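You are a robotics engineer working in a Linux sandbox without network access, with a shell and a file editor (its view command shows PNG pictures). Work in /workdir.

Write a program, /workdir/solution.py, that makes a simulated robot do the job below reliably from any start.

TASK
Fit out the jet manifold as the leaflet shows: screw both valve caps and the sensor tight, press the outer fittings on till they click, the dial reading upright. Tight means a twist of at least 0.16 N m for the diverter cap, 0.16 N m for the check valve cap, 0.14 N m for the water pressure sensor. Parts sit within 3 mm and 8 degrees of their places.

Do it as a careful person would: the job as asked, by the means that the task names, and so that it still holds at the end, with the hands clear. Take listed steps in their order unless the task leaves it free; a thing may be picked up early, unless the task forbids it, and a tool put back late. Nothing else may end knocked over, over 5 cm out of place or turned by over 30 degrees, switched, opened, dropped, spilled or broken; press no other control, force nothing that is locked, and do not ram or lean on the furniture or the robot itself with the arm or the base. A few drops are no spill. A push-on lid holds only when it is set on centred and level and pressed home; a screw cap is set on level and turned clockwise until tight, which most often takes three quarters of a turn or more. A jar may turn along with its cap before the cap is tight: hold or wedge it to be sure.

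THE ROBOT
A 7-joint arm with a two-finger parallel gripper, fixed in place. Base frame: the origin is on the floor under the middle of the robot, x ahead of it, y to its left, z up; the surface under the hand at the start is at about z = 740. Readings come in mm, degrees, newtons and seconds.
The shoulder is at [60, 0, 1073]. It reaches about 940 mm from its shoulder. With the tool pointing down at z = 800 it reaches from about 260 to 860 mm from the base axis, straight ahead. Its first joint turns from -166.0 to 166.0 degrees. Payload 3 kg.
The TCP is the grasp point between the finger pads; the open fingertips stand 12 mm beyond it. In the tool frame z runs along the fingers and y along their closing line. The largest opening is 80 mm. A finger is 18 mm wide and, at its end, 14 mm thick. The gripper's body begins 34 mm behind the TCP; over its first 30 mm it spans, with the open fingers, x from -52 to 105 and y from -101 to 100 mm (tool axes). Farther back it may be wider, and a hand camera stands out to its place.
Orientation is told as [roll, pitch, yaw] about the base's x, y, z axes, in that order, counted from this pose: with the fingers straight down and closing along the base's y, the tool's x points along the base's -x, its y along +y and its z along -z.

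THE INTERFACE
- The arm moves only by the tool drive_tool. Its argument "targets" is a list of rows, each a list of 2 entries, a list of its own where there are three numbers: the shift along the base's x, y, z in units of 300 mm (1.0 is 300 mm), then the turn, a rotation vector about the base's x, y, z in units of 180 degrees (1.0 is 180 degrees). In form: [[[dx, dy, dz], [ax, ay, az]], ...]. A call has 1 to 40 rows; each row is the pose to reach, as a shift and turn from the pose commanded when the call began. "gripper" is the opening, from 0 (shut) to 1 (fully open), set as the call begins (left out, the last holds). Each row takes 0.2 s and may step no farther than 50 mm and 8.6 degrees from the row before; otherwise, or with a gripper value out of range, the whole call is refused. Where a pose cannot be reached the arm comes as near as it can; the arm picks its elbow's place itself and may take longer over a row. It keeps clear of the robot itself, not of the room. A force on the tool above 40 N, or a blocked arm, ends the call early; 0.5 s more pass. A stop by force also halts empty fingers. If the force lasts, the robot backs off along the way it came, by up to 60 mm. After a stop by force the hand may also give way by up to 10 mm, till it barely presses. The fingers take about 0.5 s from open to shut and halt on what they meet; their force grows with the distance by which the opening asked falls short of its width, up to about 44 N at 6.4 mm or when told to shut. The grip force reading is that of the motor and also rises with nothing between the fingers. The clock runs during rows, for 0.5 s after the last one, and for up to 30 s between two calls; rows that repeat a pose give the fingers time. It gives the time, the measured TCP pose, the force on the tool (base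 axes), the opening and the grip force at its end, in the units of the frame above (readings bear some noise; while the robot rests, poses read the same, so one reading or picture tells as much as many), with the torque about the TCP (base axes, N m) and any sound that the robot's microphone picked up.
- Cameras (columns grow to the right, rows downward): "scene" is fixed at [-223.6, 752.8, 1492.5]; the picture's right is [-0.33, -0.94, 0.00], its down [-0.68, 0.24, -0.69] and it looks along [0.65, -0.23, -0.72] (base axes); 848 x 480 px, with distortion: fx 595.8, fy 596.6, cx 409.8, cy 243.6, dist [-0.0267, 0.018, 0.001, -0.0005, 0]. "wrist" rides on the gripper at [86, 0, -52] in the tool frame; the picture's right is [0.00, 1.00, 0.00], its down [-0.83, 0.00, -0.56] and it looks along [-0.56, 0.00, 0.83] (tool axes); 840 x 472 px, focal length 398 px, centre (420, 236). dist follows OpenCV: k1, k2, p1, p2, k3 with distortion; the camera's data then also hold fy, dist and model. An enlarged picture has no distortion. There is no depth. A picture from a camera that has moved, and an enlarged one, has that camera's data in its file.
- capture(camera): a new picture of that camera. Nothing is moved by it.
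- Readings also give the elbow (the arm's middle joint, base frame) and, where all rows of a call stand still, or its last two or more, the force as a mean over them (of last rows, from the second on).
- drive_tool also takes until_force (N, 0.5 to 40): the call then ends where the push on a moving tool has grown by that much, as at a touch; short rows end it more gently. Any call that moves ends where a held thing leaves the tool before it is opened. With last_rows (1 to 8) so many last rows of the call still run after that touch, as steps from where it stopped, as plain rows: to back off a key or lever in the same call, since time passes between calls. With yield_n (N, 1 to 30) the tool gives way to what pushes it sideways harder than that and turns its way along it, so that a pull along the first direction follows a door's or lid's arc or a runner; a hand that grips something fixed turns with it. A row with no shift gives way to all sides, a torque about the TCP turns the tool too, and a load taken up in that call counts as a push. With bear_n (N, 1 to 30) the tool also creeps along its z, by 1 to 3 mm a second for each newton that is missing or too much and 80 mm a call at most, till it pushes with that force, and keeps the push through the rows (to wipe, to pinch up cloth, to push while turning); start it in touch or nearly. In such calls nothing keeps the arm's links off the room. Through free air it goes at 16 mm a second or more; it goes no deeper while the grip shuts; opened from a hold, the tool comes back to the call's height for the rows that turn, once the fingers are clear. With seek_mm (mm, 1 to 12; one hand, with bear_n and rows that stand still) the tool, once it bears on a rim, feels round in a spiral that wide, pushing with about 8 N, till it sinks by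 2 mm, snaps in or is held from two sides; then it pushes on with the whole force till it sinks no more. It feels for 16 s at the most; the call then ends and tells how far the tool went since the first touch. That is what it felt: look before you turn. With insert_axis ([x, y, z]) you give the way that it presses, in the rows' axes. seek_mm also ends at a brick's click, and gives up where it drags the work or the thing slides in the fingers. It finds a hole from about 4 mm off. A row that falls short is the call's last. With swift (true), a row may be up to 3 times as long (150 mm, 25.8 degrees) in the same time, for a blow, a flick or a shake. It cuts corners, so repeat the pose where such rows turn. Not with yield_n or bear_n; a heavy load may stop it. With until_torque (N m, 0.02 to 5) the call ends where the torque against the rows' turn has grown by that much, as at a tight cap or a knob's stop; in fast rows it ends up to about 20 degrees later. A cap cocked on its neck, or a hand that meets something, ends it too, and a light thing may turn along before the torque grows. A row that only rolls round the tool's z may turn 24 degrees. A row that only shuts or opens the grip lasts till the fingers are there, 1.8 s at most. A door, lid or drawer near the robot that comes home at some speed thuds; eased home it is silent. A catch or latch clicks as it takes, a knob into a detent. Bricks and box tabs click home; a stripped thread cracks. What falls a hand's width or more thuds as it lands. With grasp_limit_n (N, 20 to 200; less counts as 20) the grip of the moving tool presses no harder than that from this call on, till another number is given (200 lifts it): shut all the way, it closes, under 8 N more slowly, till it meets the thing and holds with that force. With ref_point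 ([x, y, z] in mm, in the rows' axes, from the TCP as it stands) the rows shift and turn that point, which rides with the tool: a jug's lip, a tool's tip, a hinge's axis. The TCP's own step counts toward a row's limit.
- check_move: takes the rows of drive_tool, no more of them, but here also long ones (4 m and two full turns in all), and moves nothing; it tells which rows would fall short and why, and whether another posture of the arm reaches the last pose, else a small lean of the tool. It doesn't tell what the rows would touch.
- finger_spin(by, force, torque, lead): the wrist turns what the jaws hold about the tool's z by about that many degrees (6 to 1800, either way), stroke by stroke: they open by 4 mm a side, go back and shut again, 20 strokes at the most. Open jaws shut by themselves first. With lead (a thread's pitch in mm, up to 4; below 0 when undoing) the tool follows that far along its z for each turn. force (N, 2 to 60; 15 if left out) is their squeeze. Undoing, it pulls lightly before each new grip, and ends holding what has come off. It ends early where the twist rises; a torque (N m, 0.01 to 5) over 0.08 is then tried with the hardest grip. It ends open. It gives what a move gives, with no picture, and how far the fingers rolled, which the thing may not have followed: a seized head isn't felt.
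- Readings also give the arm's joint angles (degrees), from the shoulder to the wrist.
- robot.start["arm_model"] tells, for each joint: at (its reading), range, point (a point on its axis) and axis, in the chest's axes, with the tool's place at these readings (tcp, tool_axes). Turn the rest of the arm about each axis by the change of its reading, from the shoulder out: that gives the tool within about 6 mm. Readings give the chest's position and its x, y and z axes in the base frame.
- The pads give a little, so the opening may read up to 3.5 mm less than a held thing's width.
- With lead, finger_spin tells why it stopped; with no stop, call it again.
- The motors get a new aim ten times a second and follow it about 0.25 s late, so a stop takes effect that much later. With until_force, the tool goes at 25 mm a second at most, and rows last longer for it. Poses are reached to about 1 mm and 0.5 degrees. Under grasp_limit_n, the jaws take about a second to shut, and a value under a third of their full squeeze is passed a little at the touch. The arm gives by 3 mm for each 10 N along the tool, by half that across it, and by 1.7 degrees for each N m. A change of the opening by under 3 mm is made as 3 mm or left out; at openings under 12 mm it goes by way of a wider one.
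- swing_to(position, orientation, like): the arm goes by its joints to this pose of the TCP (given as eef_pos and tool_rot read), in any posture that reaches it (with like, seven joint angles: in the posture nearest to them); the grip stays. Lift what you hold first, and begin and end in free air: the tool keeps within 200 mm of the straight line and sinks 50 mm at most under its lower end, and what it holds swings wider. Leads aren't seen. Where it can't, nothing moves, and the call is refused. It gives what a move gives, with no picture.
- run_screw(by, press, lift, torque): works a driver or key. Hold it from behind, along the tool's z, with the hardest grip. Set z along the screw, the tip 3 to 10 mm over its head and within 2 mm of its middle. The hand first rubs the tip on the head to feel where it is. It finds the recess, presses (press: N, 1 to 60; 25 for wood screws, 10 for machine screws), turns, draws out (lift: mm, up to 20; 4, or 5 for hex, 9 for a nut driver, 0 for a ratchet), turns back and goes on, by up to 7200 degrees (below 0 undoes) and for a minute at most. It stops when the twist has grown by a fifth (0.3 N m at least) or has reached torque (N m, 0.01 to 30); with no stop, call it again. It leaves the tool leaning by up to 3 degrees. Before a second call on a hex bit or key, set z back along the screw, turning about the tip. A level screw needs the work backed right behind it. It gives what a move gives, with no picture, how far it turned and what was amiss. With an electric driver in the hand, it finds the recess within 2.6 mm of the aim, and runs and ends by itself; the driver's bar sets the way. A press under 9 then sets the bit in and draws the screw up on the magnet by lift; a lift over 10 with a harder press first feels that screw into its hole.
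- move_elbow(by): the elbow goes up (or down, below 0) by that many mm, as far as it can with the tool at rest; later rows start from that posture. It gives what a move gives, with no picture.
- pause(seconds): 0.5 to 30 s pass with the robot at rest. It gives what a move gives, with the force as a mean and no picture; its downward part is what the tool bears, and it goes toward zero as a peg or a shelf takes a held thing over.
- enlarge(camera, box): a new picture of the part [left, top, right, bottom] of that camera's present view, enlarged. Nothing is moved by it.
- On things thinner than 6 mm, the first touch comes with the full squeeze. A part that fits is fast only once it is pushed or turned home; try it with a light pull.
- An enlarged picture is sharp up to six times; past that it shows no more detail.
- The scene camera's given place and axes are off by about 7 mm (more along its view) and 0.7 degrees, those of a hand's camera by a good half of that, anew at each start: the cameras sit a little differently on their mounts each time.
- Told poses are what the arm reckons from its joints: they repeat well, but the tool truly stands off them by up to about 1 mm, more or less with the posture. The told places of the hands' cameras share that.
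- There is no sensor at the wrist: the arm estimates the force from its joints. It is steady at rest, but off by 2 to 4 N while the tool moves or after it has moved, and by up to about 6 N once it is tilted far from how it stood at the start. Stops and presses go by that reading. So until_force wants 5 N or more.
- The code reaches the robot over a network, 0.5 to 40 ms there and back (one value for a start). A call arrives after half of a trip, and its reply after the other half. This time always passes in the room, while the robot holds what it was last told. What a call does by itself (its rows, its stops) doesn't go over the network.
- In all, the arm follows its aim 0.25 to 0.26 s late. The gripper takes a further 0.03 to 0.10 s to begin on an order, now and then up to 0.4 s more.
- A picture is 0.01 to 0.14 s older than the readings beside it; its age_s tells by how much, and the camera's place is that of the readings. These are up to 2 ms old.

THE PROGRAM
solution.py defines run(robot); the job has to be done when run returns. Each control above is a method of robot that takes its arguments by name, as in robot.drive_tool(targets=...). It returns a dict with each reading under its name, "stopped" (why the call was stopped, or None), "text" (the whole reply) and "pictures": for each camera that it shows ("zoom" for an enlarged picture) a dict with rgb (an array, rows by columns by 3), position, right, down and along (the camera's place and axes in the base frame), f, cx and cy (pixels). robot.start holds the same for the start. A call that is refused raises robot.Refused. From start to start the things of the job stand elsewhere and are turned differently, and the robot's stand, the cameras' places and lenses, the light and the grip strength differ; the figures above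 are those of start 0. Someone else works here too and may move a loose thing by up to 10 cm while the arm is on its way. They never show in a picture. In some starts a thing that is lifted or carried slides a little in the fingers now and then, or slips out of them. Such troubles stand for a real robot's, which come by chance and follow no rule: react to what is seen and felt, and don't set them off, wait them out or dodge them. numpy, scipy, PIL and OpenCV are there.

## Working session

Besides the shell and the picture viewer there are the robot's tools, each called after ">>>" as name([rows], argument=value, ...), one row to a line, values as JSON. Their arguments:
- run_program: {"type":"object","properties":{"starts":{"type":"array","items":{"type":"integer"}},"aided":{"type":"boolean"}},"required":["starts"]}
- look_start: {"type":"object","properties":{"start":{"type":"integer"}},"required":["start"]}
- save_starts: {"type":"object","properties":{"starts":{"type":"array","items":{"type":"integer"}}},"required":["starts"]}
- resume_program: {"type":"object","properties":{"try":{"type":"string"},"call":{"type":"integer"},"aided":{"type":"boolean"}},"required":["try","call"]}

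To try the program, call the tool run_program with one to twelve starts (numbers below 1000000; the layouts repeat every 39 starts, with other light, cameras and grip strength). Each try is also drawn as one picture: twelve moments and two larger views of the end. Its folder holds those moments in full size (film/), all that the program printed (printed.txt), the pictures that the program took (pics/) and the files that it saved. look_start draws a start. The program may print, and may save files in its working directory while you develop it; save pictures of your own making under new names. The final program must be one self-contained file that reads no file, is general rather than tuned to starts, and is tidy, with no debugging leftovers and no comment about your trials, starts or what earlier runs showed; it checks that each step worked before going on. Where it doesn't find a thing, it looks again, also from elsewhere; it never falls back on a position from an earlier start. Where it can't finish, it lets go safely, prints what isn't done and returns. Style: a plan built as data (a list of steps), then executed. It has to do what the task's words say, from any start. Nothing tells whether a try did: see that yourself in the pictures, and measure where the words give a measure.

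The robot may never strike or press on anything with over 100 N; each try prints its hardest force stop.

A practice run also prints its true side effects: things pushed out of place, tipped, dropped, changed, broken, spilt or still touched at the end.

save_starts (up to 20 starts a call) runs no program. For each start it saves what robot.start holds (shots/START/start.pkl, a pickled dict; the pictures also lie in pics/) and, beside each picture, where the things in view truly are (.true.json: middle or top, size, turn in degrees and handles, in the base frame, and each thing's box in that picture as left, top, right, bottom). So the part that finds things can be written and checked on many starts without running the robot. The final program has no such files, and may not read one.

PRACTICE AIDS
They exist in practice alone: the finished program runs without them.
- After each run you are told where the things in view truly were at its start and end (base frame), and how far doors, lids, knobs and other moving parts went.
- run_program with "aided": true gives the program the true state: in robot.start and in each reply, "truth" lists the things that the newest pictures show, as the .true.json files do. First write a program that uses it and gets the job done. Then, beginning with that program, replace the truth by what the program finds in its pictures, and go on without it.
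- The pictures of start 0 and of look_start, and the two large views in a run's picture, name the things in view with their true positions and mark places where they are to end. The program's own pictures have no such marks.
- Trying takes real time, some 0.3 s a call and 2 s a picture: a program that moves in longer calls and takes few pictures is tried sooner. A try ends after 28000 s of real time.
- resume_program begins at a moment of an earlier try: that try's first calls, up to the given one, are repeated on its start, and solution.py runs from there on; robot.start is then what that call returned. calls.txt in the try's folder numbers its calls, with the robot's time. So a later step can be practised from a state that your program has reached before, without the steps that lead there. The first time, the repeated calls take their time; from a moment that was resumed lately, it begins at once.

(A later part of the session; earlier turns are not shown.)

View /workdir/tmp/a.png

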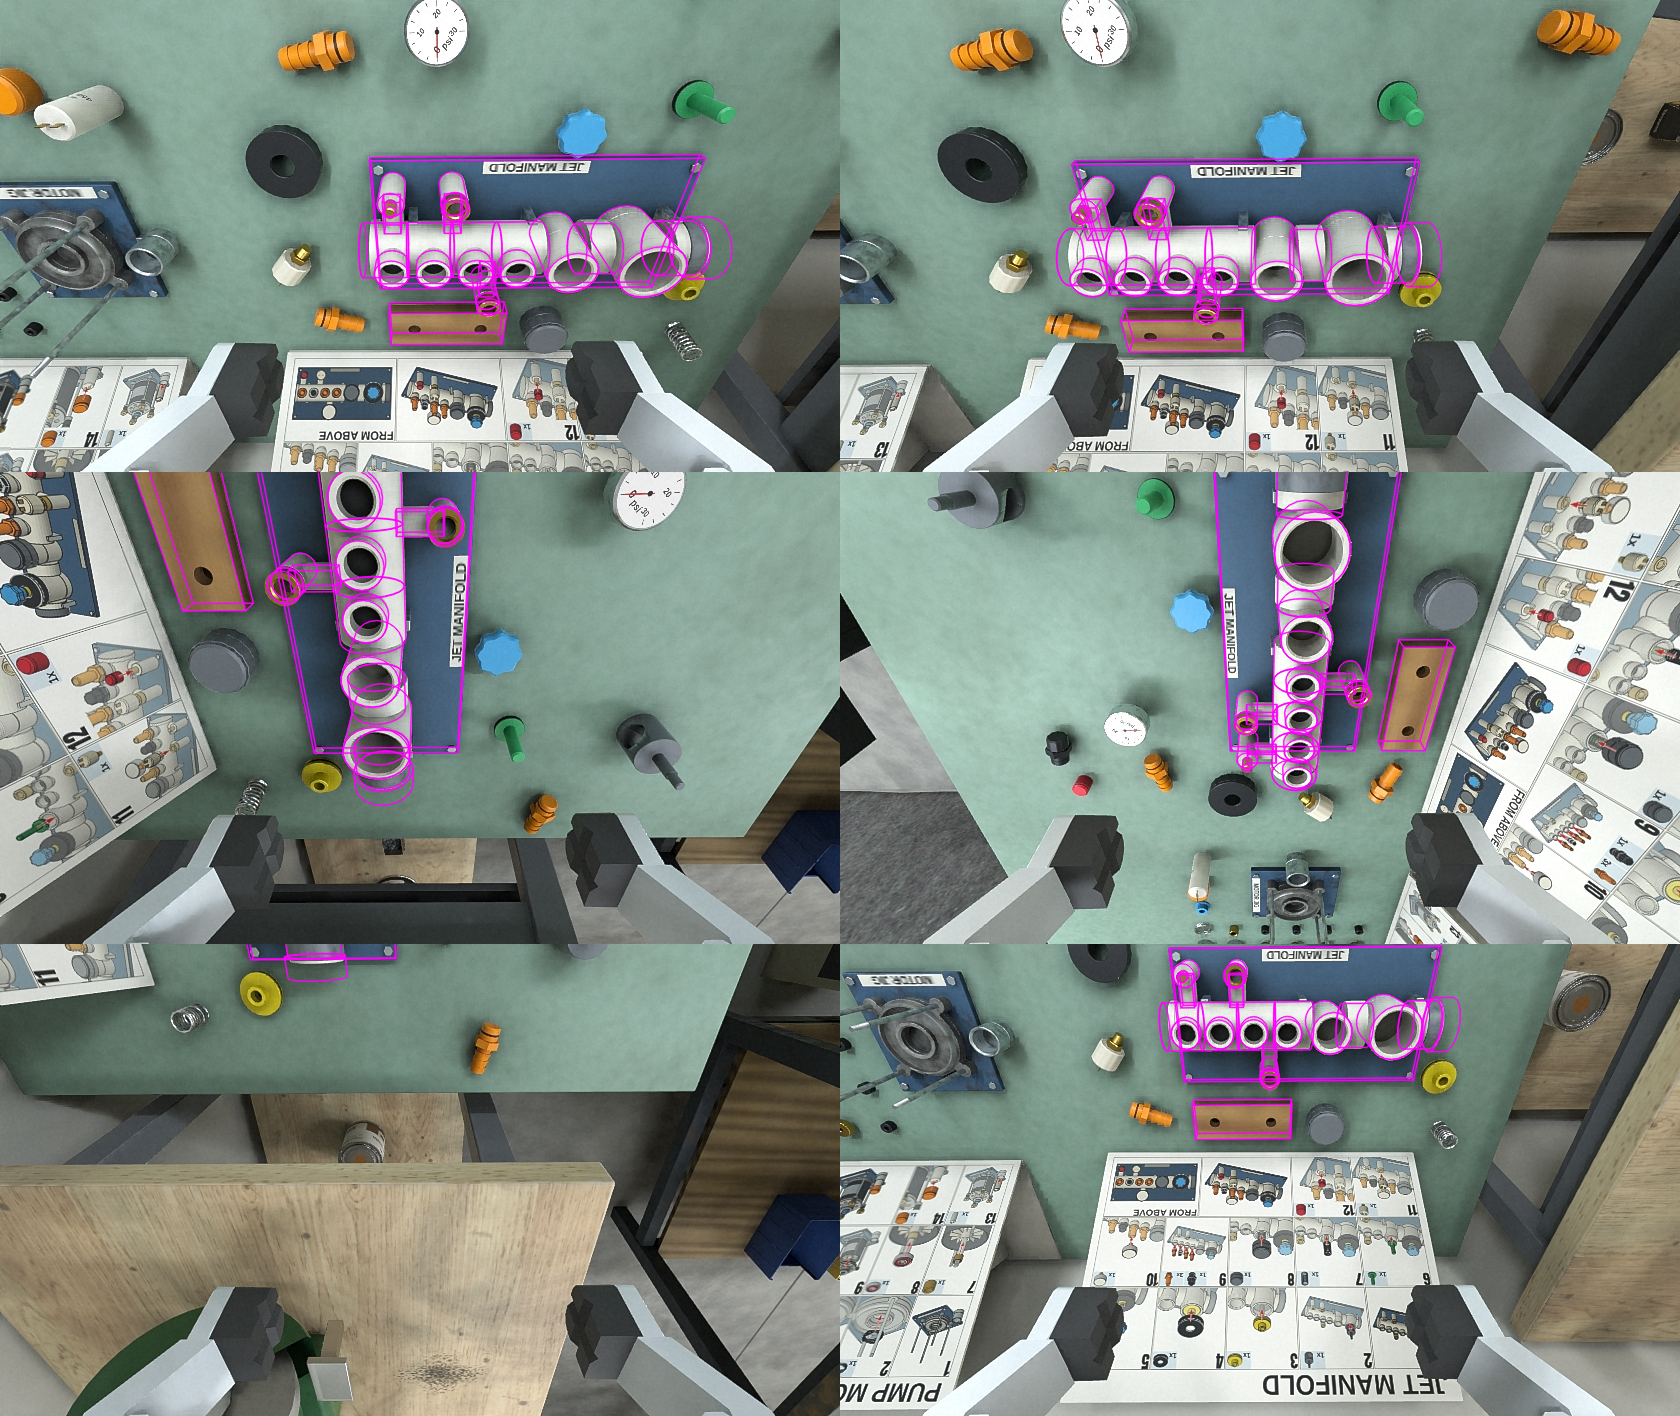

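```bash
cd /workdir; wc -l src/* tmp/*.py dev/*
```

```text
   83 src/a_head.py
  134 src/b_things.py
  141 src/c_body.py
   87 src/d_picture.py
  132 src/e_planner.py
  107 src/f_locate.py
    9 tmp/c1.py
   18 tmp/cam.py
   17 tmp/col0.py
   37 tmp/col1.py
   28 tmp/f1.py
   37 tmp/findm.py
   42 tmp/geo.py
   42 tmp/geo2.py
   48 tmp/geo3.py
   38 tmp/lib.py
   12 tmp/mont.py
   18 tmp/ortho.py
   20 tmp/p1.py
   19 tmp/rect.py
   15 tmp/t.py
   39 dev/base0.py
   31 dev/e1.py
   42 dev/e2.py
   36 dev/exp_arm.py
   46 dev/exp_m.py
   12 dev/head0.py
   47 dev/kin.py
 1337 total
```

```bash
cd /workdir; cat src/a_head.py src/b_things.py src/c_body.py
```

```text
"""Fit out the jet manifold.

The manifold is found in the pictures and gives the frame that all else is told in: origin on
the table under the diverter valve, x along the pipe, y towards the leaflet, z up; mm and
degrees. Poses are 4 x 4 matrices. A part's own frame has its foot at the origin and z along
its axis. PLAN lists the steps; Fitter carries them out.
"""
import math
from collections import namedtuple
from dataclasses import dataclass

import cv2
import numpy as np
from scipy.optimize import least_squares
from scipy.spatial.transform import Rotation

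cv2.setNumThreads(1)


# ---------------------------------------------------------------- geometry

X, Y, Z = np.eye(3)
DOWN = np.diag([-1., 1., -1.])


def unit(v):
    return v / np.linalg.norm(v, axis=-1, keepdims=True)


def wrap(angle, period=360):
    return (angle + period / 2) % period - period / 2


def turn(vector):
    return Rotation.from_rotvec(vector, degrees=True).as_matrix()


def turn_of(rot):
    return Rotation.from_matrix(rot).as_rotvec(degrees=True)


def about(axis, angles):
    return turn(np.multiply.outer(np.asarray(angles, float), axis))


def pose(place=(0, 0, 0), rot=np.eye(3)):
    """One pose, or an array of them where place or rot are arrays."""
    place = np.asarray(place, float)
    out = np.zeros(np.broadcast_shapes(place.shape[:-1], rot.shape[:-2]) + (4, 4))
    out[..., :3, :3], out[..., :3, 3], out[..., 3, 3] = rot, place, 1
    return out


def inverse(frame):
    return np.linalg.inv(frame)


def carry(frame, points):
    """Points (n, 3) of a frame, or of each of many frames, told in the outer frame."""
    return np.asarray(points) @ frame[..., :3, :3].swapaxes(-1, -2) + frame[..., None, :3, 3]


def raised(frame, by):
    return pose(np.multiply.outer(np.asarray(by, float), Z)) @ frame


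def grid(*axes):
    return np.stack(np.meshgrid(*axes, indexing="ij"), -1).reshape(-1, len(axes)).astype(float)


def circle(radius, height, count=24):
    angles = np.linspace(0, 2 * np.pi, count, endpoint=False)
    return np.c_[radius * np.cos(angles), radius * np.sin(angles), np.full(count, height)]


def lean_of(frame):
    return np.degrees(np.arccos(np.clip(frame[..., 2, 2], -1, 1)))


def heading_of(vector):
    return np.degrees(np.arctan2(vector[..., 1], vector[..., 0]))


# ---------------------------------------------------------------- the things

Solid = namedtuple("Solid", "corners colour")


def drum(low, high, radius, colour, top=None, sides=24):
    return Solid(np.vstack([circle(radius, low, sides), circle(top or radius, high, sides)]),
                 colour)


def block(xs, ys, zs, colour):
    return Solid(grid(xs, ys, zs), colour)


def moved(solids, frame):
    return [Solid(carry(frame, s.corners), s.colour) for s in solids]


def post(x, y, *drums):
    return moved(drums, pose([x, y, 0]))


@dataclass(frozen=True, eq=False)
class Kind:
    name: str
    solids: tuple
    grips: tuple            # (height, radius) where the pads may hold it, the usual one first
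    rests: tuple = (0,)     # leans at which it rests on a level top, the usual one first
    folds: int = 0          # how often its outline repeats round its axis; 0 where it is round

    @property
    def corners(self):
        return np.vstack([s.corners for s in self.solids])

    @property
    def length(self):
        return self.corners[:, 2].max()


GATE = Kind("diverter gate", (
    drum(0, 40, 20.5, "grey"), drum(40, 65, 5, "grey"), drum(65, 77, 4, "grey")),
    ((60.5, 5), (30, 20.5)), folds=2)
GLAND = Kind("stem gland", (
    drum(0, 3, 20, "yellow"), drum(3, 6, 20.3, "black"), drum(6, 9, 20, "yellow"),
    drum(9, 22, 9, "yellow")), ((17.5, 9),))
DIVERTER_CAP = Kind("diverter cap", (drum(0, 16, 30, "black"),), ((10, 30),))
HANDWHEEL = Kind("valve handwheel", (
    drum(0, 12.5, 10, "sky"), drum(12.5, 22, 18, "sky"), drum(22, 24, 18, "sky", 16)),
    ((16, 19),), folds=8)
POPPET = Kind("check valve poppet", (
    drum(0, 2, 14.5, "black"), drum(2, 6, 14.5, "green"), drum(6, 46, 6, "green")), ((40, 6),))
SPRING = Kind("coil spring", (drum(0, 38, 10.3, "steel"),), ((32, 10.3),))
CHECK_CAP = Kind("check valve cap", (drum(0, 26, 24, "grey"), drum(26, 30, 24, "grey", 20)),
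                 ((20, 24),))
BARB = Kind("hose barb", (
    drum(0, 5.5, 9.5, "orange"), drum(5.5, 8, 9.6, "black"), drum(8, 13, 9.5, "orange"),
    drum(13, 21.5, 13.5, "orange", sides=6), drum(21.5, 27.5, 7.3, "orange"),
    drum(27.5, 52, 8.1, "orange")), ((37, 8.6),), (96,), 6)
STOPPER = Kind("blanking stopper", (
    drum(0, 13, 9.5, "black"), drum(13, 21, 13.5, "black", sides=6), drum(21, 36, 11, "black")),
    ((33, 11),), (90,), 6)
GAUGE = Kind("pressure gauge", (
    drum(0, 14, 5.5, "brass"), drum(14, 22, 8, "brass"), drum(22, 39, 21, "chrome"),
    drum(39, 40, 19.5, "white")), ((34, 21),), folds=1)
SENSOR = Kind("water pressure sensor", (
    drum(0, 10, 5.4, "brass"), drum(10, 17, 8.5, "brass"), drum(17, 42, 15, "cream"),
    drum(42, 50, 9, None)), ((31, 15),), (90,))
DRAIN_CAP = Kind("drain cap", (drum(0, 17, 9.5, "red"), drum(17, 19, 9.5, "red", 7.5)),
                 ((11, 9.5),))

ALONG_X = pose([0, 0, 38], about(Y, 90))
PORTS = (108, 142, 176, 210)
GAUGE_SOCKET, SENSOR_SOCKET, NIPPLE = (125, 52), (159.5, -50), (210, -50)
PLATE = block((-53, 229), (-71, 71), (0, 8), "navy")
PIPE = (
    *moved([drum(-65, -48, 27, "grey"), drum(-48, -20, 24, "white"), drum(20, 50, 22, "white"),
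            *(drum(x, x + 39, 24, "white") for x in range(81, 200, 39))], ALONG_X),
    *post(0, 0, drum(8, 72, 26, "white")), *post(64, 0, drum(8, 72, 20, "white")),
    *(s for x in PORTS for s in post(x, 0, drum(58, 72, 14, "white"))))
MANIFOLD = (
    *PIPE, *post(*GAUGE_SOCKET, drum(8, 48, 10.5, "white"), drum(48, 56, 10.5, "brass")),
    *post(*SENSOR_SOCKET, drum(8, 46, 10.5, "white"), drum(46, 54, 10.5, "brass")),
    *post(*NIPPLE, drum(8, 46.5, 10.5, "white"), drum(46.5, 57.5, 4.5, "brass")),
    *(block((x - 7, x + 7), (y * .4, y), (28, 42), "white")
      for x, y in (GAUGE_SOCKET, SENSOR_SOCKET, NIPPLE)))
LABEL = block((42, 133), (-69, -59), (8, 8.5), "white")
STAND = block((96, 221), (98, 146), (0, 17), "wood")
FURNITURE = (
    block((-500, -211), (-264, 450), (0, 161), None),       # the bench
    block((-500, -340), (-80, 240), (0, 400), None),        # its grinder
    block((-500, 700), (375, 450), (0, 900), None),         # the wall
    *(block((x, x + 490), (168 + z * .75, 375), (0, z + 8), None)   # the two leaflets
      for x in (-140, 450) for z in range(0, 272, 8)),
    block((453, 583), (-52, 85), (0, 50), None),            # the next job's jig and parts
    *post(435, 14, drum(0, 42, 20, None)),
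    *(s for x, y in grid((480, 556), (-20, 45)) for s in post(x, y, drum(0, 132, 6, None))),
    *post(433.5, -120, drum(0, 64, 13, None)), *post(494, -130, drum(0, 23, 16, None)),
    block((525, 700), (-200, 170), (0, 40), None))

# A step: the part, its place (x, y, height of its foot when home), the height of its foot where
# it starts to go in, how it is made fast, its turn in the leaflet and the twist that it needs.
Step = namedtuple("Step", "kind place entry how spin twist", defaults=(0, 0))
PLAN = (
    Step(GATE, (0, 0, 20), 72, "set"),
    Step(GLAND, (0, 0, 60), 97, "set"),
    Step(DIVERTER_CAP, (0, 0, 60), 97, "screw", twist=.16),
    Step(HANDWHEEL, (0, 0, 84), 97, "press"),
    Step(POPPET, (64, 0, 38), 72, "set"),
    Step(SPRING, (64, 0, 44), 84, "set"),
    Step(CHECK_CAP, (64, 0, 60), 84, "screw", twist=.16),
    Step(BARB, (PORTS[0], 0, 58), 72, "press", 90),
    Step(BARB, (PORTS[1], 0, 58), 72, "press", 90),
    Step(STOPPER, (PORTS[2], 0, 58), 72, "press", 90),
    Step(BARB, (PORTS[3], 0, 58), 72, "press", 90),
    Step(GAUGE, (*GAUGE_SOCKET, 46), 58, "press"),
    Step(SENSOR, (*SENSOR_SOCKET, 44), 55, "screw", twist=.14),
    Step(DRAIN_CAP, (*NIPPLE, 46.5), 58, "press"))


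@dataclass(eq=False)
class Part:
    kind: Kind
    pose: np.ndarray
    fitted: bool = False

    @property
    def solids(self):
        return moved(self.kind.solids, self.pose)

    @property
    def middle(self):
        return self.pose[:3, 3] + self.pose[:3, 2] * self.kind.length / 2


# ---------------------------------------------------------------- the robot's body and the room

PAD = 6         # how far beyond the TCP the pads take a part
TIP = 12        # and how far the fingertips reach


def shell(xs, ys, zs, spacing=8):
    """Points on the faces of a box."""
    points = grid(*(np.linspace(a, b, math.ceil((b - a) / spacing) + 1) for a, b in (xs, ys, zs)))
    return points[((points == points.min(0)) | (points == points.max(0))).any(1)]


FINGER = np.array([(x, y, z) for z in (TIP, 6, 0, -6, -12, -17, -23, -34) for x in (-9, 0, 9)
                   for y in np.linspace(0, np.interp(-z, (6, 23), (14, 26)), 4)])
PALM = np.vstack([
    shell((-19, 19), (-101, 101), (-50, -34), 10), shell((-28, 28), (-101, 101), (-100, -62), 19),
    shell((-52, -28), (-17, 17), (-82, -44), 12),
    shell((63, 93), (-14, 14), (-65, -35), 10), shell((93, 105), (-14, 14), (-75, -48), 14),
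    circle(48, -105), circle(70, -120, 32)])
BALL = np.vstack([[-Z], circle(.5, -.87, 8), circle(.87, -.5, 12), circle(1, 0, 12)])


def fingers(opening):
    finger = FINGER + Y * opening / 2
    return np.vstack([finger, finger * [1, -1, 1]])


class Kinematics:
    """The arm's joints as a product of turns, for many postures at once; in the base frame."""

    def __init__(self, start):
        model = start["arm_model"]
        chest = pose(start["chest position"], np.array(start["chest axes"], float).T)
        self.home = np.array(model["at"], float)
        self.low, self.high = np.array(model["range"], float).T
        self.points = carry(chest, model["point"])
        self.axes = unit(np.array(model["axis"]) @ chest[:3, :3].T)
        self.tool = chest @ pose(model["tcp"], turn(turn_of(np.array(model["tool_axes"]).T)))

    def forward(self, joints):
        """Points on the joints, their axes and the tool's pose for postures (n, 7)."""
        link, points, axes = pose(np.zeros((len(joints), 3))), [], []
        for point, axis, angles in zip(self.points, self.axes, (joints - self.home).T):
            points.append(link[:, :3, :3] @ point + link[:, :3, 3])
            axes.append(link[:, :3, :3] @ axis)
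            rot = about(axis, angles)
            link = link @ pose(point - rot @ point, rot)
        return np.stack(points, 1), np.stack(axes, 1), link @ self.tool

    def inverse(self, tools, seed=None):
        """Elbow-up postures for tool poses (n, 4, 4), and which of the poses they reach."""
        joints = np.tile([0., 30, 0, 110, 0, 45, 0], (len(tools), 1))
        joints[:, 0] = heading_of(tools[:, :3, 3] - self.points[0])
        joints[:, 6] = wrap(joints[:, 0] - heading_of(tools[:, :3, 1]) + 135) - 45
        if seed is not None:
            joints[:] = seed
        spare = np.array([6, 6, 6, 14, 6, 8, 6])
        for k in range(40):
            points, axes, now = self.forward(joints)
            miss = np.hstack([(tools - now)[:, :3, 3] / 300, np.radians(turn_of(
                tools[:, :3, :3] @ now[:, :3, :3].swapaxes(1, 2)))])
            slope = np.concatenate([np.cross(axes, now[:, None, :3, 3] - points) / 300, axes], 2)
            solve = slope @ np.linalg.inv(slope.swapaxes(1, 2) @ slope + 1e-3 * np.eye(6))
            wish = np.radians(joints) * [0, 0, -.5, 0, -.25, 0, 0] * (k < 30)
            left = miss - np.einsum("nji,nj->ni", slope, wish)
            step = np.degrees(wish + np.einsum("nji,ni->nj", solve, left))
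            step /= np.maximum(1, abs(step).max(1, keepdims=True) / 15)
            joints = np.clip(joints + step, self.low + spare, self.high - spare)
        return joints, np.linalg.norm(miss, axis=1) < 2e-3

    def links(self, joints):
        """Points on the undersides of wrist and forearm."""
        points, _, tool = self.forward(joints)
        elbow, wrist = points[:, 3], points[:, 4]
        balls = [(tool[:, :3, 3] - tool[:, :3, 2] * 200, 62), (wrist, 75),
                 *((wrist + (elbow - wrist) * share, 65) for share in (.25, .5, .75))]
        return np.concatenate([centre[:, None] + BALL * radius for centre, radius in balls], 1)


class Heights:
    """How high all that stands in the room reaches, on a millimetre grid, with growing margins."""

    MARGINS = (1.5, 3, 6, 10, 16)
    CORNER, SIZE = np.array([-480, -560]), np.array([1160, 1000])

    def __init__(self, parts):
        slices = []
        for solid in (*MANIFOLD, STAND, *FURNITURE, *(s for p in parts for s in p.solids)):
            heights = solid.corners[:, 2]
            levels = np.unique(heights.round(1))
            levels = levels[np.linspace(0, len(levels) - 1, 5).round().astype(int)]
            slices += [(top, solid.corners[heights >= low - .1, :2])
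                       for low, top in zip(levels, levels[1:]) if top > low]
        slices.sort(key=lambda s: s[0])
        outlines = [cv2.convexHull(np.int32((s[1] - self.CORNER) * 16)) for s in slices]
        self.maps = np.full((len(self.MARGINS), *self.SIZE[::-1]), 15, np.int16)
        for tenths, margin in zip(self.maps, self.MARGINS):
            low, high = np.int32(PLATE.corners[[0, -1], :2] - self.CORNER + [[-margin], [margin]])
            tenths[low[1]:high[1] + 1, low[0]:high[0] + 1] = 95
            for (top, _), outline in zip(slices, outlines):
                height = int((top + margin) * 10)
                cv2.fillConvexPoly(tenths, outline, height, cv2.LINE_8, 4)
                cv2.polylines(tenths, [outline], True, height, int(2 * margin - 1), cv2.LINE_8, 4)

    def room(self, points):
        """The widest margin that each set of points (n, m, 3) keeps; 0 where it has none."""
        cells = np.clip(np.rint(points[..., :2] - self.CORNER), 0, self.SIZE - 1).astype(np.int32)
        cells, tenths = cells[..., 1] * self.SIZE[0] + cells[..., 0], points[..., 2] * 10
        room, clear = np.zeros(len(points)), np.arange(len(points))
        for heights, margin in zip(self.maps, self.MARGINS):
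            clear = clear[(tenths[clear] >= heights.ravel()[cells[clear]]).all(1)]
            room[clear] = margin
        return room

    def risk(self, tools, opening):
        """What it costs to put the hand at these poses; infinite where it would touch."""
        levels = (0, *self.MARGINS)
        risk = np.concatenate([
            np.interp(self.room(carry(some, fingers(opening))), levels, (1e3, 3, 1.2, .4, .1, 0))
            + np.interp(self.room(carry(some, PALM)), levels, (1e3, 1e3, 4, 1.5, .5, 0))
            for some in np.array_split(tools, len(tools) // 300 + 1)])
        return np.where(risk < 1e3, risk, np.inf)


def floor_under(place):
    """The height of the top that a thing at this place rests on."""
    for top in (STAND, PLATE):
        if ((place[:2] > top.corners[0, :2]) & (place[:2] < top.corners[-1, :2])).all():
            return top.corners[-1, 2]
    return 0.


def resting(kind, x, y, heading, lean, floor=None):
    """The pose of a part that rests with its middle over x, y and its top towards heading."""
    rot = about(Z, heading) @ about(Y, lean) @ about(Z, 90 if lean else 0)
    foot = np.array([x, y, 0]) - rot[:, 2] * kind.length / 2
    floor = floor_under(np.array([x, y])) if floor is None else floor
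    foot[2] = floor - (kind.corners @ rot[2]).min()
    return pose(foot, rot)
```

```bash
cd /workdir; cat src/d_picture.py src/e_planner.py src/f_locate.py
```

```text
# ---------------------------------------------------------------- pictures

# A colour: its hue (red less green, blue less green) and log brightness beside the table's,
# then how far these spread along the hue, across it, and in brightness.
COLOURS = {
    "table": (-.053, -.040, -.15, .010, .009, .40),
    "navy": (-.075, .065, -.55, .015, .011, .30),
    "wood": (.120, -.110, -.30, .025, .012, .35),
    "white": (.000, -.016, .25, .010, .009, .25),
    "cream": (.008, -.034, .20, .009, .008, .25),
    "grey": (-.015, .001, -.38, .010, .008, .22),
    "steel": (-.012, -.016, -.25, .012, .010, .45),
    "chrome": (-.040, -.030, -.35, .035, .030, .35),
    "black": (-.014, -.005, -1.05, .016, .011, .22),
    "brass": (.065, -.190, -.40, .045, .022, .45),
    "yellow": (.042, -.325, -.20, .040, .012, .35),
    "orange": (.190, -.215, -.15, .045, .020, .35),
    "red": (.370, .022, -.35, .060, .015, .35),
    "green": (-.265, -.170, -.45, .045, .012, .30),
    "sky": (-.162, .098, -.15, .020, .012, .25),
}


def likeness(shades, colour):
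    """From 0 to 1, how well shades (..., 3) go with a colour."""
    red, blue, light, along, across, spread = COLOURS[colour]
    c, s = unit(np.array([red, blue]))
    weights = np.array([[c / along, -s / across, 0], [s / along, c / across, 0],
                        [0, 0, 1 / spread]], np.float32)
    off = (shades - np.float32([red, blue, light])) @ weights
    return 1 / (1 + np.square(np.square(np.einsum("...i,...i", off, off) / 9)))


def table_colour(rgb):
    """The table's colour in a picture, or None where too little of the table shows."""
    pixels = cv2.blur(rgb, (3, 3)).reshape(-1, 3)[::7] + 1.
    hue = np.log(pixels[:, ::2] / pixels[:, 1:2])
    green = ((hue.sum(1) < -.14) & (hue < [-.04, .02]).all(1) & (hue > [-.45, -.35]).all(1)
             & (pixels[:, 1] > 50))
    if green.any():
        green &= (abs(hue - np.median(hue[green], 0)) < .05).all(1)
    return np.median(pixels[green], 0) if green.mean() > .03 else None


class Picture:
    """A picture without distortion, its colours told against the table's."""

    def __init__(self, data, table):
        self.told = pose(data["position"], np.stack([data["right"], data["down"], data["along"]], 1))
        self.focal, self.centre = data["f"], np.array([data["cx"], data["cy"]]) - .5
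        rgb = data["rgb"]
        if "dist" in data:
            lens = np.array([[self.focal, 0, self.centre[0]], [0, self.focal, self.centre[1]], Z])
            real = lens.copy()
            real[1, 1] = data["fy"]
            rgb = cv2.undistort(rgb, real, np.array(data["dist"]), None, lens)
        self.size = np.array(rgb.shape[1::-1])
        self.table = table_colour(rgb)
        if self.table is None:
            self.table = table
        rgb = cv2.GaussianBlur(np.float32(rgb * ([.84, 1, .88] / self.table)), (0, 0), .6)
        total = rgb.sum(2) + .3
        self.shades = np.dstack([(rgb[..., 0] - rgb[..., 1]) / total,
                                 (rgb[..., 2] - rgb[..., 1]) / total, np.log(total / 3)])
        self.camera = self.told

    def project(self, points, camera=None):
        camera = self.camera if camera is None else camera
        local = (points - camera[:3, 3]) @ camera[:3, :3]
        return self.centre + self.focal * local[..., :2] / np.maximum(local[..., 2:], 10)

    def distance(self, points):
        return np.linalg.norm(points - self.camera[:3, 3], axis=-1)

    def holds(self, pixels):
        return ((pixels >= 0) & (pixels <= self.size - 1)).all(-1)

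    def sample(self, pixels):
        """Shades at pixels (n, m, 2)."""
        return cv2.remap(self.shades, np.float32(pixels), None, cv2.INTER_LINEAR,
                         borderMode=cv2.BORDER_REPLICATE)


def fill(canvas, pixels, value):
    cv2.fillConvexPoly(canvas, cv2.convexHull(np.int32(pixels * 16 + .5)), value, cv2.LINE_8, 4)


# ---------------------------------------------------------------- choosing how to hold and move

# A hold: the tool's pose, the part's width there, the opening to come with, and its cost.
Holds = namedtuple("Holds", "tool width opening cost")
Move = namedtuple("Move", "pick width opening pick_joints goal place place_joints cost")
LOOK_BACK = 70      # how far the hand stands back along its fingers for a close look


def skin(kind):
    """Points all over a part's sides, in its own frame."""
    rows = []
    for solid in kind.solids:
        low, high = np.split(solid.corners, 2)
        count = int(high[0, 2] - low[0, 2]) // 2 + 2
        rows += [low + (high - low) * share for share in np.linspace(0, 1, count)]
    return np.vstack(rows)


def side_holds(part, height, radius):
    """Tool poses that close across a part's axis, all round it and at all slants."""
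    level = heading_of(np.cross(Z, part.pose[:3, 2]) @ part.pose[:3, :3]) - 90
    angles = grid(np.arange(0, 360, 10) + (level if lean_of(part.pose) > 20 else 0),
                  np.arange(-180, 180, 6))
    rots = about(Z, angles[:, 0]) @ about(Y, angles[:, 1]) @ DOWN
    return part.pose @ pose(Z * height - rots[:, :, 2] * PAD, rots), 2 * radius


def end_holds(part):
    """Tool poses that close on the two ends of a lying part."""
    rots = about(Z, np.arange(0, 360, 8)) @ about(X, 90)
    rots = np.concatenate([rots, rots @ about(Z, 180)])
    return (part.pose @ pose(Z * part.kind.length / 2 - rots[:, :, 2] * PAD, rots),
            part.kind.length)


def holds_on(part, heights, any_hold):
    """The holds that the room allows; with any_hold, also those only fit to shift the part."""
    families = [(*side_holds(part, *grip), 1.5 * k) for k, grip in enumerate(part.kind.grips)]
    if any_hold and lean_of(part.pose) > 60 and part.kind.length < 60:
        families.append((*end_holds(part), 3))
    points = carry(part.pose, skin(part.kind))
    floor, found = points[:, 2].min(), []
    for tools, width, extra in families:
        tools = tools[tools[:, 2, 2] < -math.cos(math.radians(51))]
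        for slack, price in ((8, 0), (4, 1)):
            opening = min(width + 2 * slack, 80)
            tool = tools.copy()
            up = unit(Z - tool[:, :3, 1] * tool[:, 2:3, 1])
            lift = np.maximum(floor + 2.2 - carry(tool, fingers(opening))[..., 2].min(1), 0)
            tool[:, :3, 3] += up * (lift / up[:, 2])[:, None]
            x, y, z = np.moveaxis(carry(inverse(tool), points), 2, 0)
            between = (abs(x) < 9) & (z < TIP)
            fits = ((lift < 5.5) & ((abs(y) * between).max(1) < width / 2 + 1)
                    & ~((z < -31) & (x > -55)).any(1))
            tool, lift = tool[fits], lift[fits]
            cost = (extra + price + lift / 5 + ((180 - lean_of(tool)) / 35) ** 2
                    + (tool[:, 2, 1] * 4) ** 2 + heights.risk(tool, opening))
            for back in (20, 45, LOOK_BACK):
                cost += heights.risk(tool @ pose(-Z * back), opening) / 10
            keep = np.isfinite(cost)
            found.append((tool[keep], np.full(keep.sum(), width), np.full(keep.sum(), opening),
                          cost[keep]))
    return Holds(*map(np.concatenate, zip(*found)))


class Planner:
    def __init__(self, kinematics, frame):
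        self.kinematics, self.frame = kinematics, frame

    def postures(self, tools, heights, seed=None):
        """Postures for these tool poses, and what they cost; infinite where there is none."""
        joints, reached = self.kinematics.inverse(self.frame @ tools, seed)
        links = carry(inverse(self.frame), self.kinematics.links(joints))
        spare = np.minimum(joints - self.kinematics.low, self.kinematics.high - joints)
        cost = (np.maximum(1 - spare / 25, 0).sum(1) + np.maximum(1 - joints[:, 5] / 15, 0) / 2
                + np.maximum(1 - joints[:, 3] / 50, 0) * 3)
        return joints, np.where(reached & (heights.room(links) >= 10), cost, np.inf)

    def strokes(self, tools, aways, heights):
        """Postures at aways, from which the arm can go straight to tools; and their cost."""
        joints, cost = self.postures(tools, heights)
        away_joints, away_cost = self.postures(aways, heights, joints)
        smooth = abs(away_joints - joints).max(1) < 45
        return away_joints, np.where(smooth, (cost + away_cost) / 2, np.inf)

    def picks(self, part, heights, any_hold, hand=None):
        """The best holds that the arm can reach, of each slant some; and their postures."""
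        holds = holds_on(part, heights, any_hold)
        if hand is not None:
            apart = turn_of(holds.tool[:, :3, :3] @ hand[:3, :3].T)
            holds.cost[:] += np.minimum(np.linalg.norm(apart, axis=1) / 10, 1.5)
        order = np.argsort(holds.cost)
        slant = np.rint(holds.tool[order, :3, 0] @ part.pose[:3, 2] * 9) + holds.width[order] * 50
        rank = np.array([(slant[:k] == value).sum() for k, value in enumerate(slant)])
        holds = Holds(*(column[order[rank < 24][:400]] for column in holds))
        if not len(holds.cost):
            return holds, None
        joints, cost = self.strokes(holds.tool, holds.tool @ pose(-Z * LOOK_BACK), heights)
        holds.cost[:] += cost
        keep = np.isfinite(cost)
        return Holds(*(column[keep] for column in holds)), joints[keep]

    def places(self, grasps, widths, costs, goals, prices, rise, heights):
        """The cheapest pair of a grasp (the tool in the part's frame) and a goal, or None."""
        which, goal = grid(range(len(grasps)), range(len(goals))).astype(int).T
        tools = goals[goal] @ grasps[which]
        cost = costs[which] + prices[goal] + ((180 - lean_of(tools)) / 35) ** 2
        keep = np.flatnonzero(lean_of(tools) > 112)
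        keep = keep[np.argsort(cost[keep])[:2500]]
        for width in np.unique(widths):
            some = keep[widths[which[keep]] == width]
            cost[some] += heights.risk(tools[some], width + 7)
        keep = keep[np.argsort(cost[keep])[:250]]
        keep = keep[np.isfinite(cost[keep])]
        if not len(keep):
            return None
        joints, effort = self.strokes(tools[keep], raised(tools[keep], rise), heights)
        best = np.argmin(cost[keep] + effort)
        total, k = cost[keep[best]] + effort[best], keep[best]
        return (which[k], goals[goal[k]], tools[k], joints[best], total) if total < 1e3 else None

    def move(self, part, goals, prices, rise, heights, any_hold=False, hand=None):
        """The cheapest way to take a part and bring it to one of the goals, or None."""
        holds, joints = self.picks(part, heights, any_hold, hand)
        found = len(holds.cost) and self.places(inverse(part.pose) @ holds.tool, holds.width,
                                                holds.cost, goals, prices, rise, heights)
        if not found:
            return None
        k, *rest = found
        return Move(holds.tool[k], holds.width[k], holds.opening[k], joints[k], *rest)


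# ---------------------------------------------------------------- finding the manifold

# The edges of its bores: x, y, height, radius.
BORES = ((0, 0, 70.8, 20.85), (64, 0, 70.8, 14.87), *((x, 0, 70.8, 9.82) for x in PORTS))
TABLE_HEIGHT = 740


def descend(cost, start, steps, rounds=7):
    """A low point of cost near start, by steps along each axis that halve as they fail."""
    best, steps = np.array(start, float), np.diag(np.array(steps, float))
    lowest = cost(best)
    for _ in range(rounds):
        for _ in range(12):
            before = lowest
            for step in steps:
                for trial in (best + step, best - step):
                    value = cost(trial)
                    if value < lowest:
                        best, lowest = trial, value
                        break
            if lowest == before:
                break
        steps /= 2
    return best, lowest


def sight_manifold(picture):
    """The manifold's rough pose in the base frame, and how well the picture shows it there."""
    shrink, middle = 4, pose([88, 0, 0])
    layers = {"table": block((-78, 254), (-96, 96), (0, 0), None).corners, "navy": PLATE.corners,
              "white": np.vstack([s.corners[::3] for s in PIPE])}
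    like = {colour: cv2.resize(likeness(picture.shades, colour), None, fx=1 / shrink,
                               fy=1 / shrink, interpolation=cv2.INTER_AREA) for colour in layers}

    def placed(guess):
        return pose([*guess[:2], TABLE_HEIGHT], about(Z, guess[2])) @ inverse(middle)

    def cost(guess):
        labels, frame = np.zeros(like["navy"].shape, np.uint8), placed(guess)
        for label, corners in enumerate(layers.values(), 1):
            pixels = picture.project(carry(frame, corners), picture.told)
            fill(labels, (pixels + .5) / shrink - .5, label)
        return -picture.holds(pixels).mean() * np.prod([
            cv2.mean(like[colour], np.uint8(labels == label))[0]
            for label, colour in enumerate(layers, 1)])

    places = grid(range(-1000, 1000, 25), range(-1000, 1000, 25), [TABLE_HEIGHT + 8])
    pixels = picture.project(places, picture.told)
    keep = picture.holds(pixels) & (abs(np.hypot(*places.T[:2]) - 675) < 325)
    if not keep.any():
        return None, 0
    near = np.prod([cv2.GaussianBlur(like[colour], (0, 0), blur * 1000 / max(
        picture.told[2, 3] - TABLE_HEIGHT, 500)) for colour, blur in zip(layers, (8, 4, 2.5))], 0)
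    columns, rows = np.int32(pixels[keep] / shrink).T
    guesses = [(*place[:2], heading_of(place) - 90 + off) for off in range(-60, 61, 12)
               for place in places[keep][np.argsort(-near[rows, columns])[:400]]]
    best, lowest = descend(cost, min(guesses, key=cost), (12, 12, 4), 4)
    return placed(best), -lowest


def bore_in(picture, bore, reach):
    """Where a bore's middle is seen, within reach (mm) of where it should be; and how clearly."""
    x, y, height, radius = bore
    inner, outer = (picture.project(circle(radius + off, height, 40) + [x, y, 0])
                    for off in (-.7, .7))
    if not picture.holds(outer).all():
        return None, 0
    step, shift = reach * picture.focal / picture.distance(np.array(bore[:3])) / 16, np.zeros(2)
    for count in (16, 4, 4):
        shifts = shift + grid(*[range(-count, count + 1)] * 2) * step
        dark, light = (picture.sample(ring + shifts[:, None])[..., 2] for ring in (inner, outer))
        contrast = np.clip(light - dark, -.1, .4).mean(1)
        shift, step = shifts[contrast.argmax()], step / 3.5
    return picture.project(np.array(bore[:3])) + shift, contrast.max()


def calibrate(pictures, frame):
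    """From the bores in several pictures of the hand's camera: the manifold's pose, how that
    camera sits off its told place, and the misfit in pixels."""
    def unpack(values):
        return (frame @ pose(values[6:9], about(Z, values[9])),
                pose(values[:3], turn(values[3:6])))

    def misfit(values):
        manifold, mount = unpack(values)
        return np.concatenate([
            *(picture.project(carry(manifold, [bore[:3]])[0], picture.told @ mount) - pixel
              for picture, bore, pixel in seen),
            values[:3] / 40, values[3:6] / 4, values[8:9] / 2])

    values = np.zeros(10)
    for reach in (13, 5, 2, 1):
        manifold, mount = unpack(values)
        seen = []
        for picture in pictures:
            picture.camera = inverse(manifold) @ picture.told @ mount
            for bore in BORES:
                pixel, contrast = bore_in(picture, bore, reach)
                if contrast > .08:
                    seen.append((picture, bore, pixel))
        if len(seen) < 3 * len(pictures):
            return frame, pose(), np.inf
        fit = least_squares(misfit, values, loss="soft_l1", f_scale=.5, x_scale="jac")
        values = fit.x
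    return *unpack(values), np.percentile(abs(fit.fun[:-7]), 80)
```

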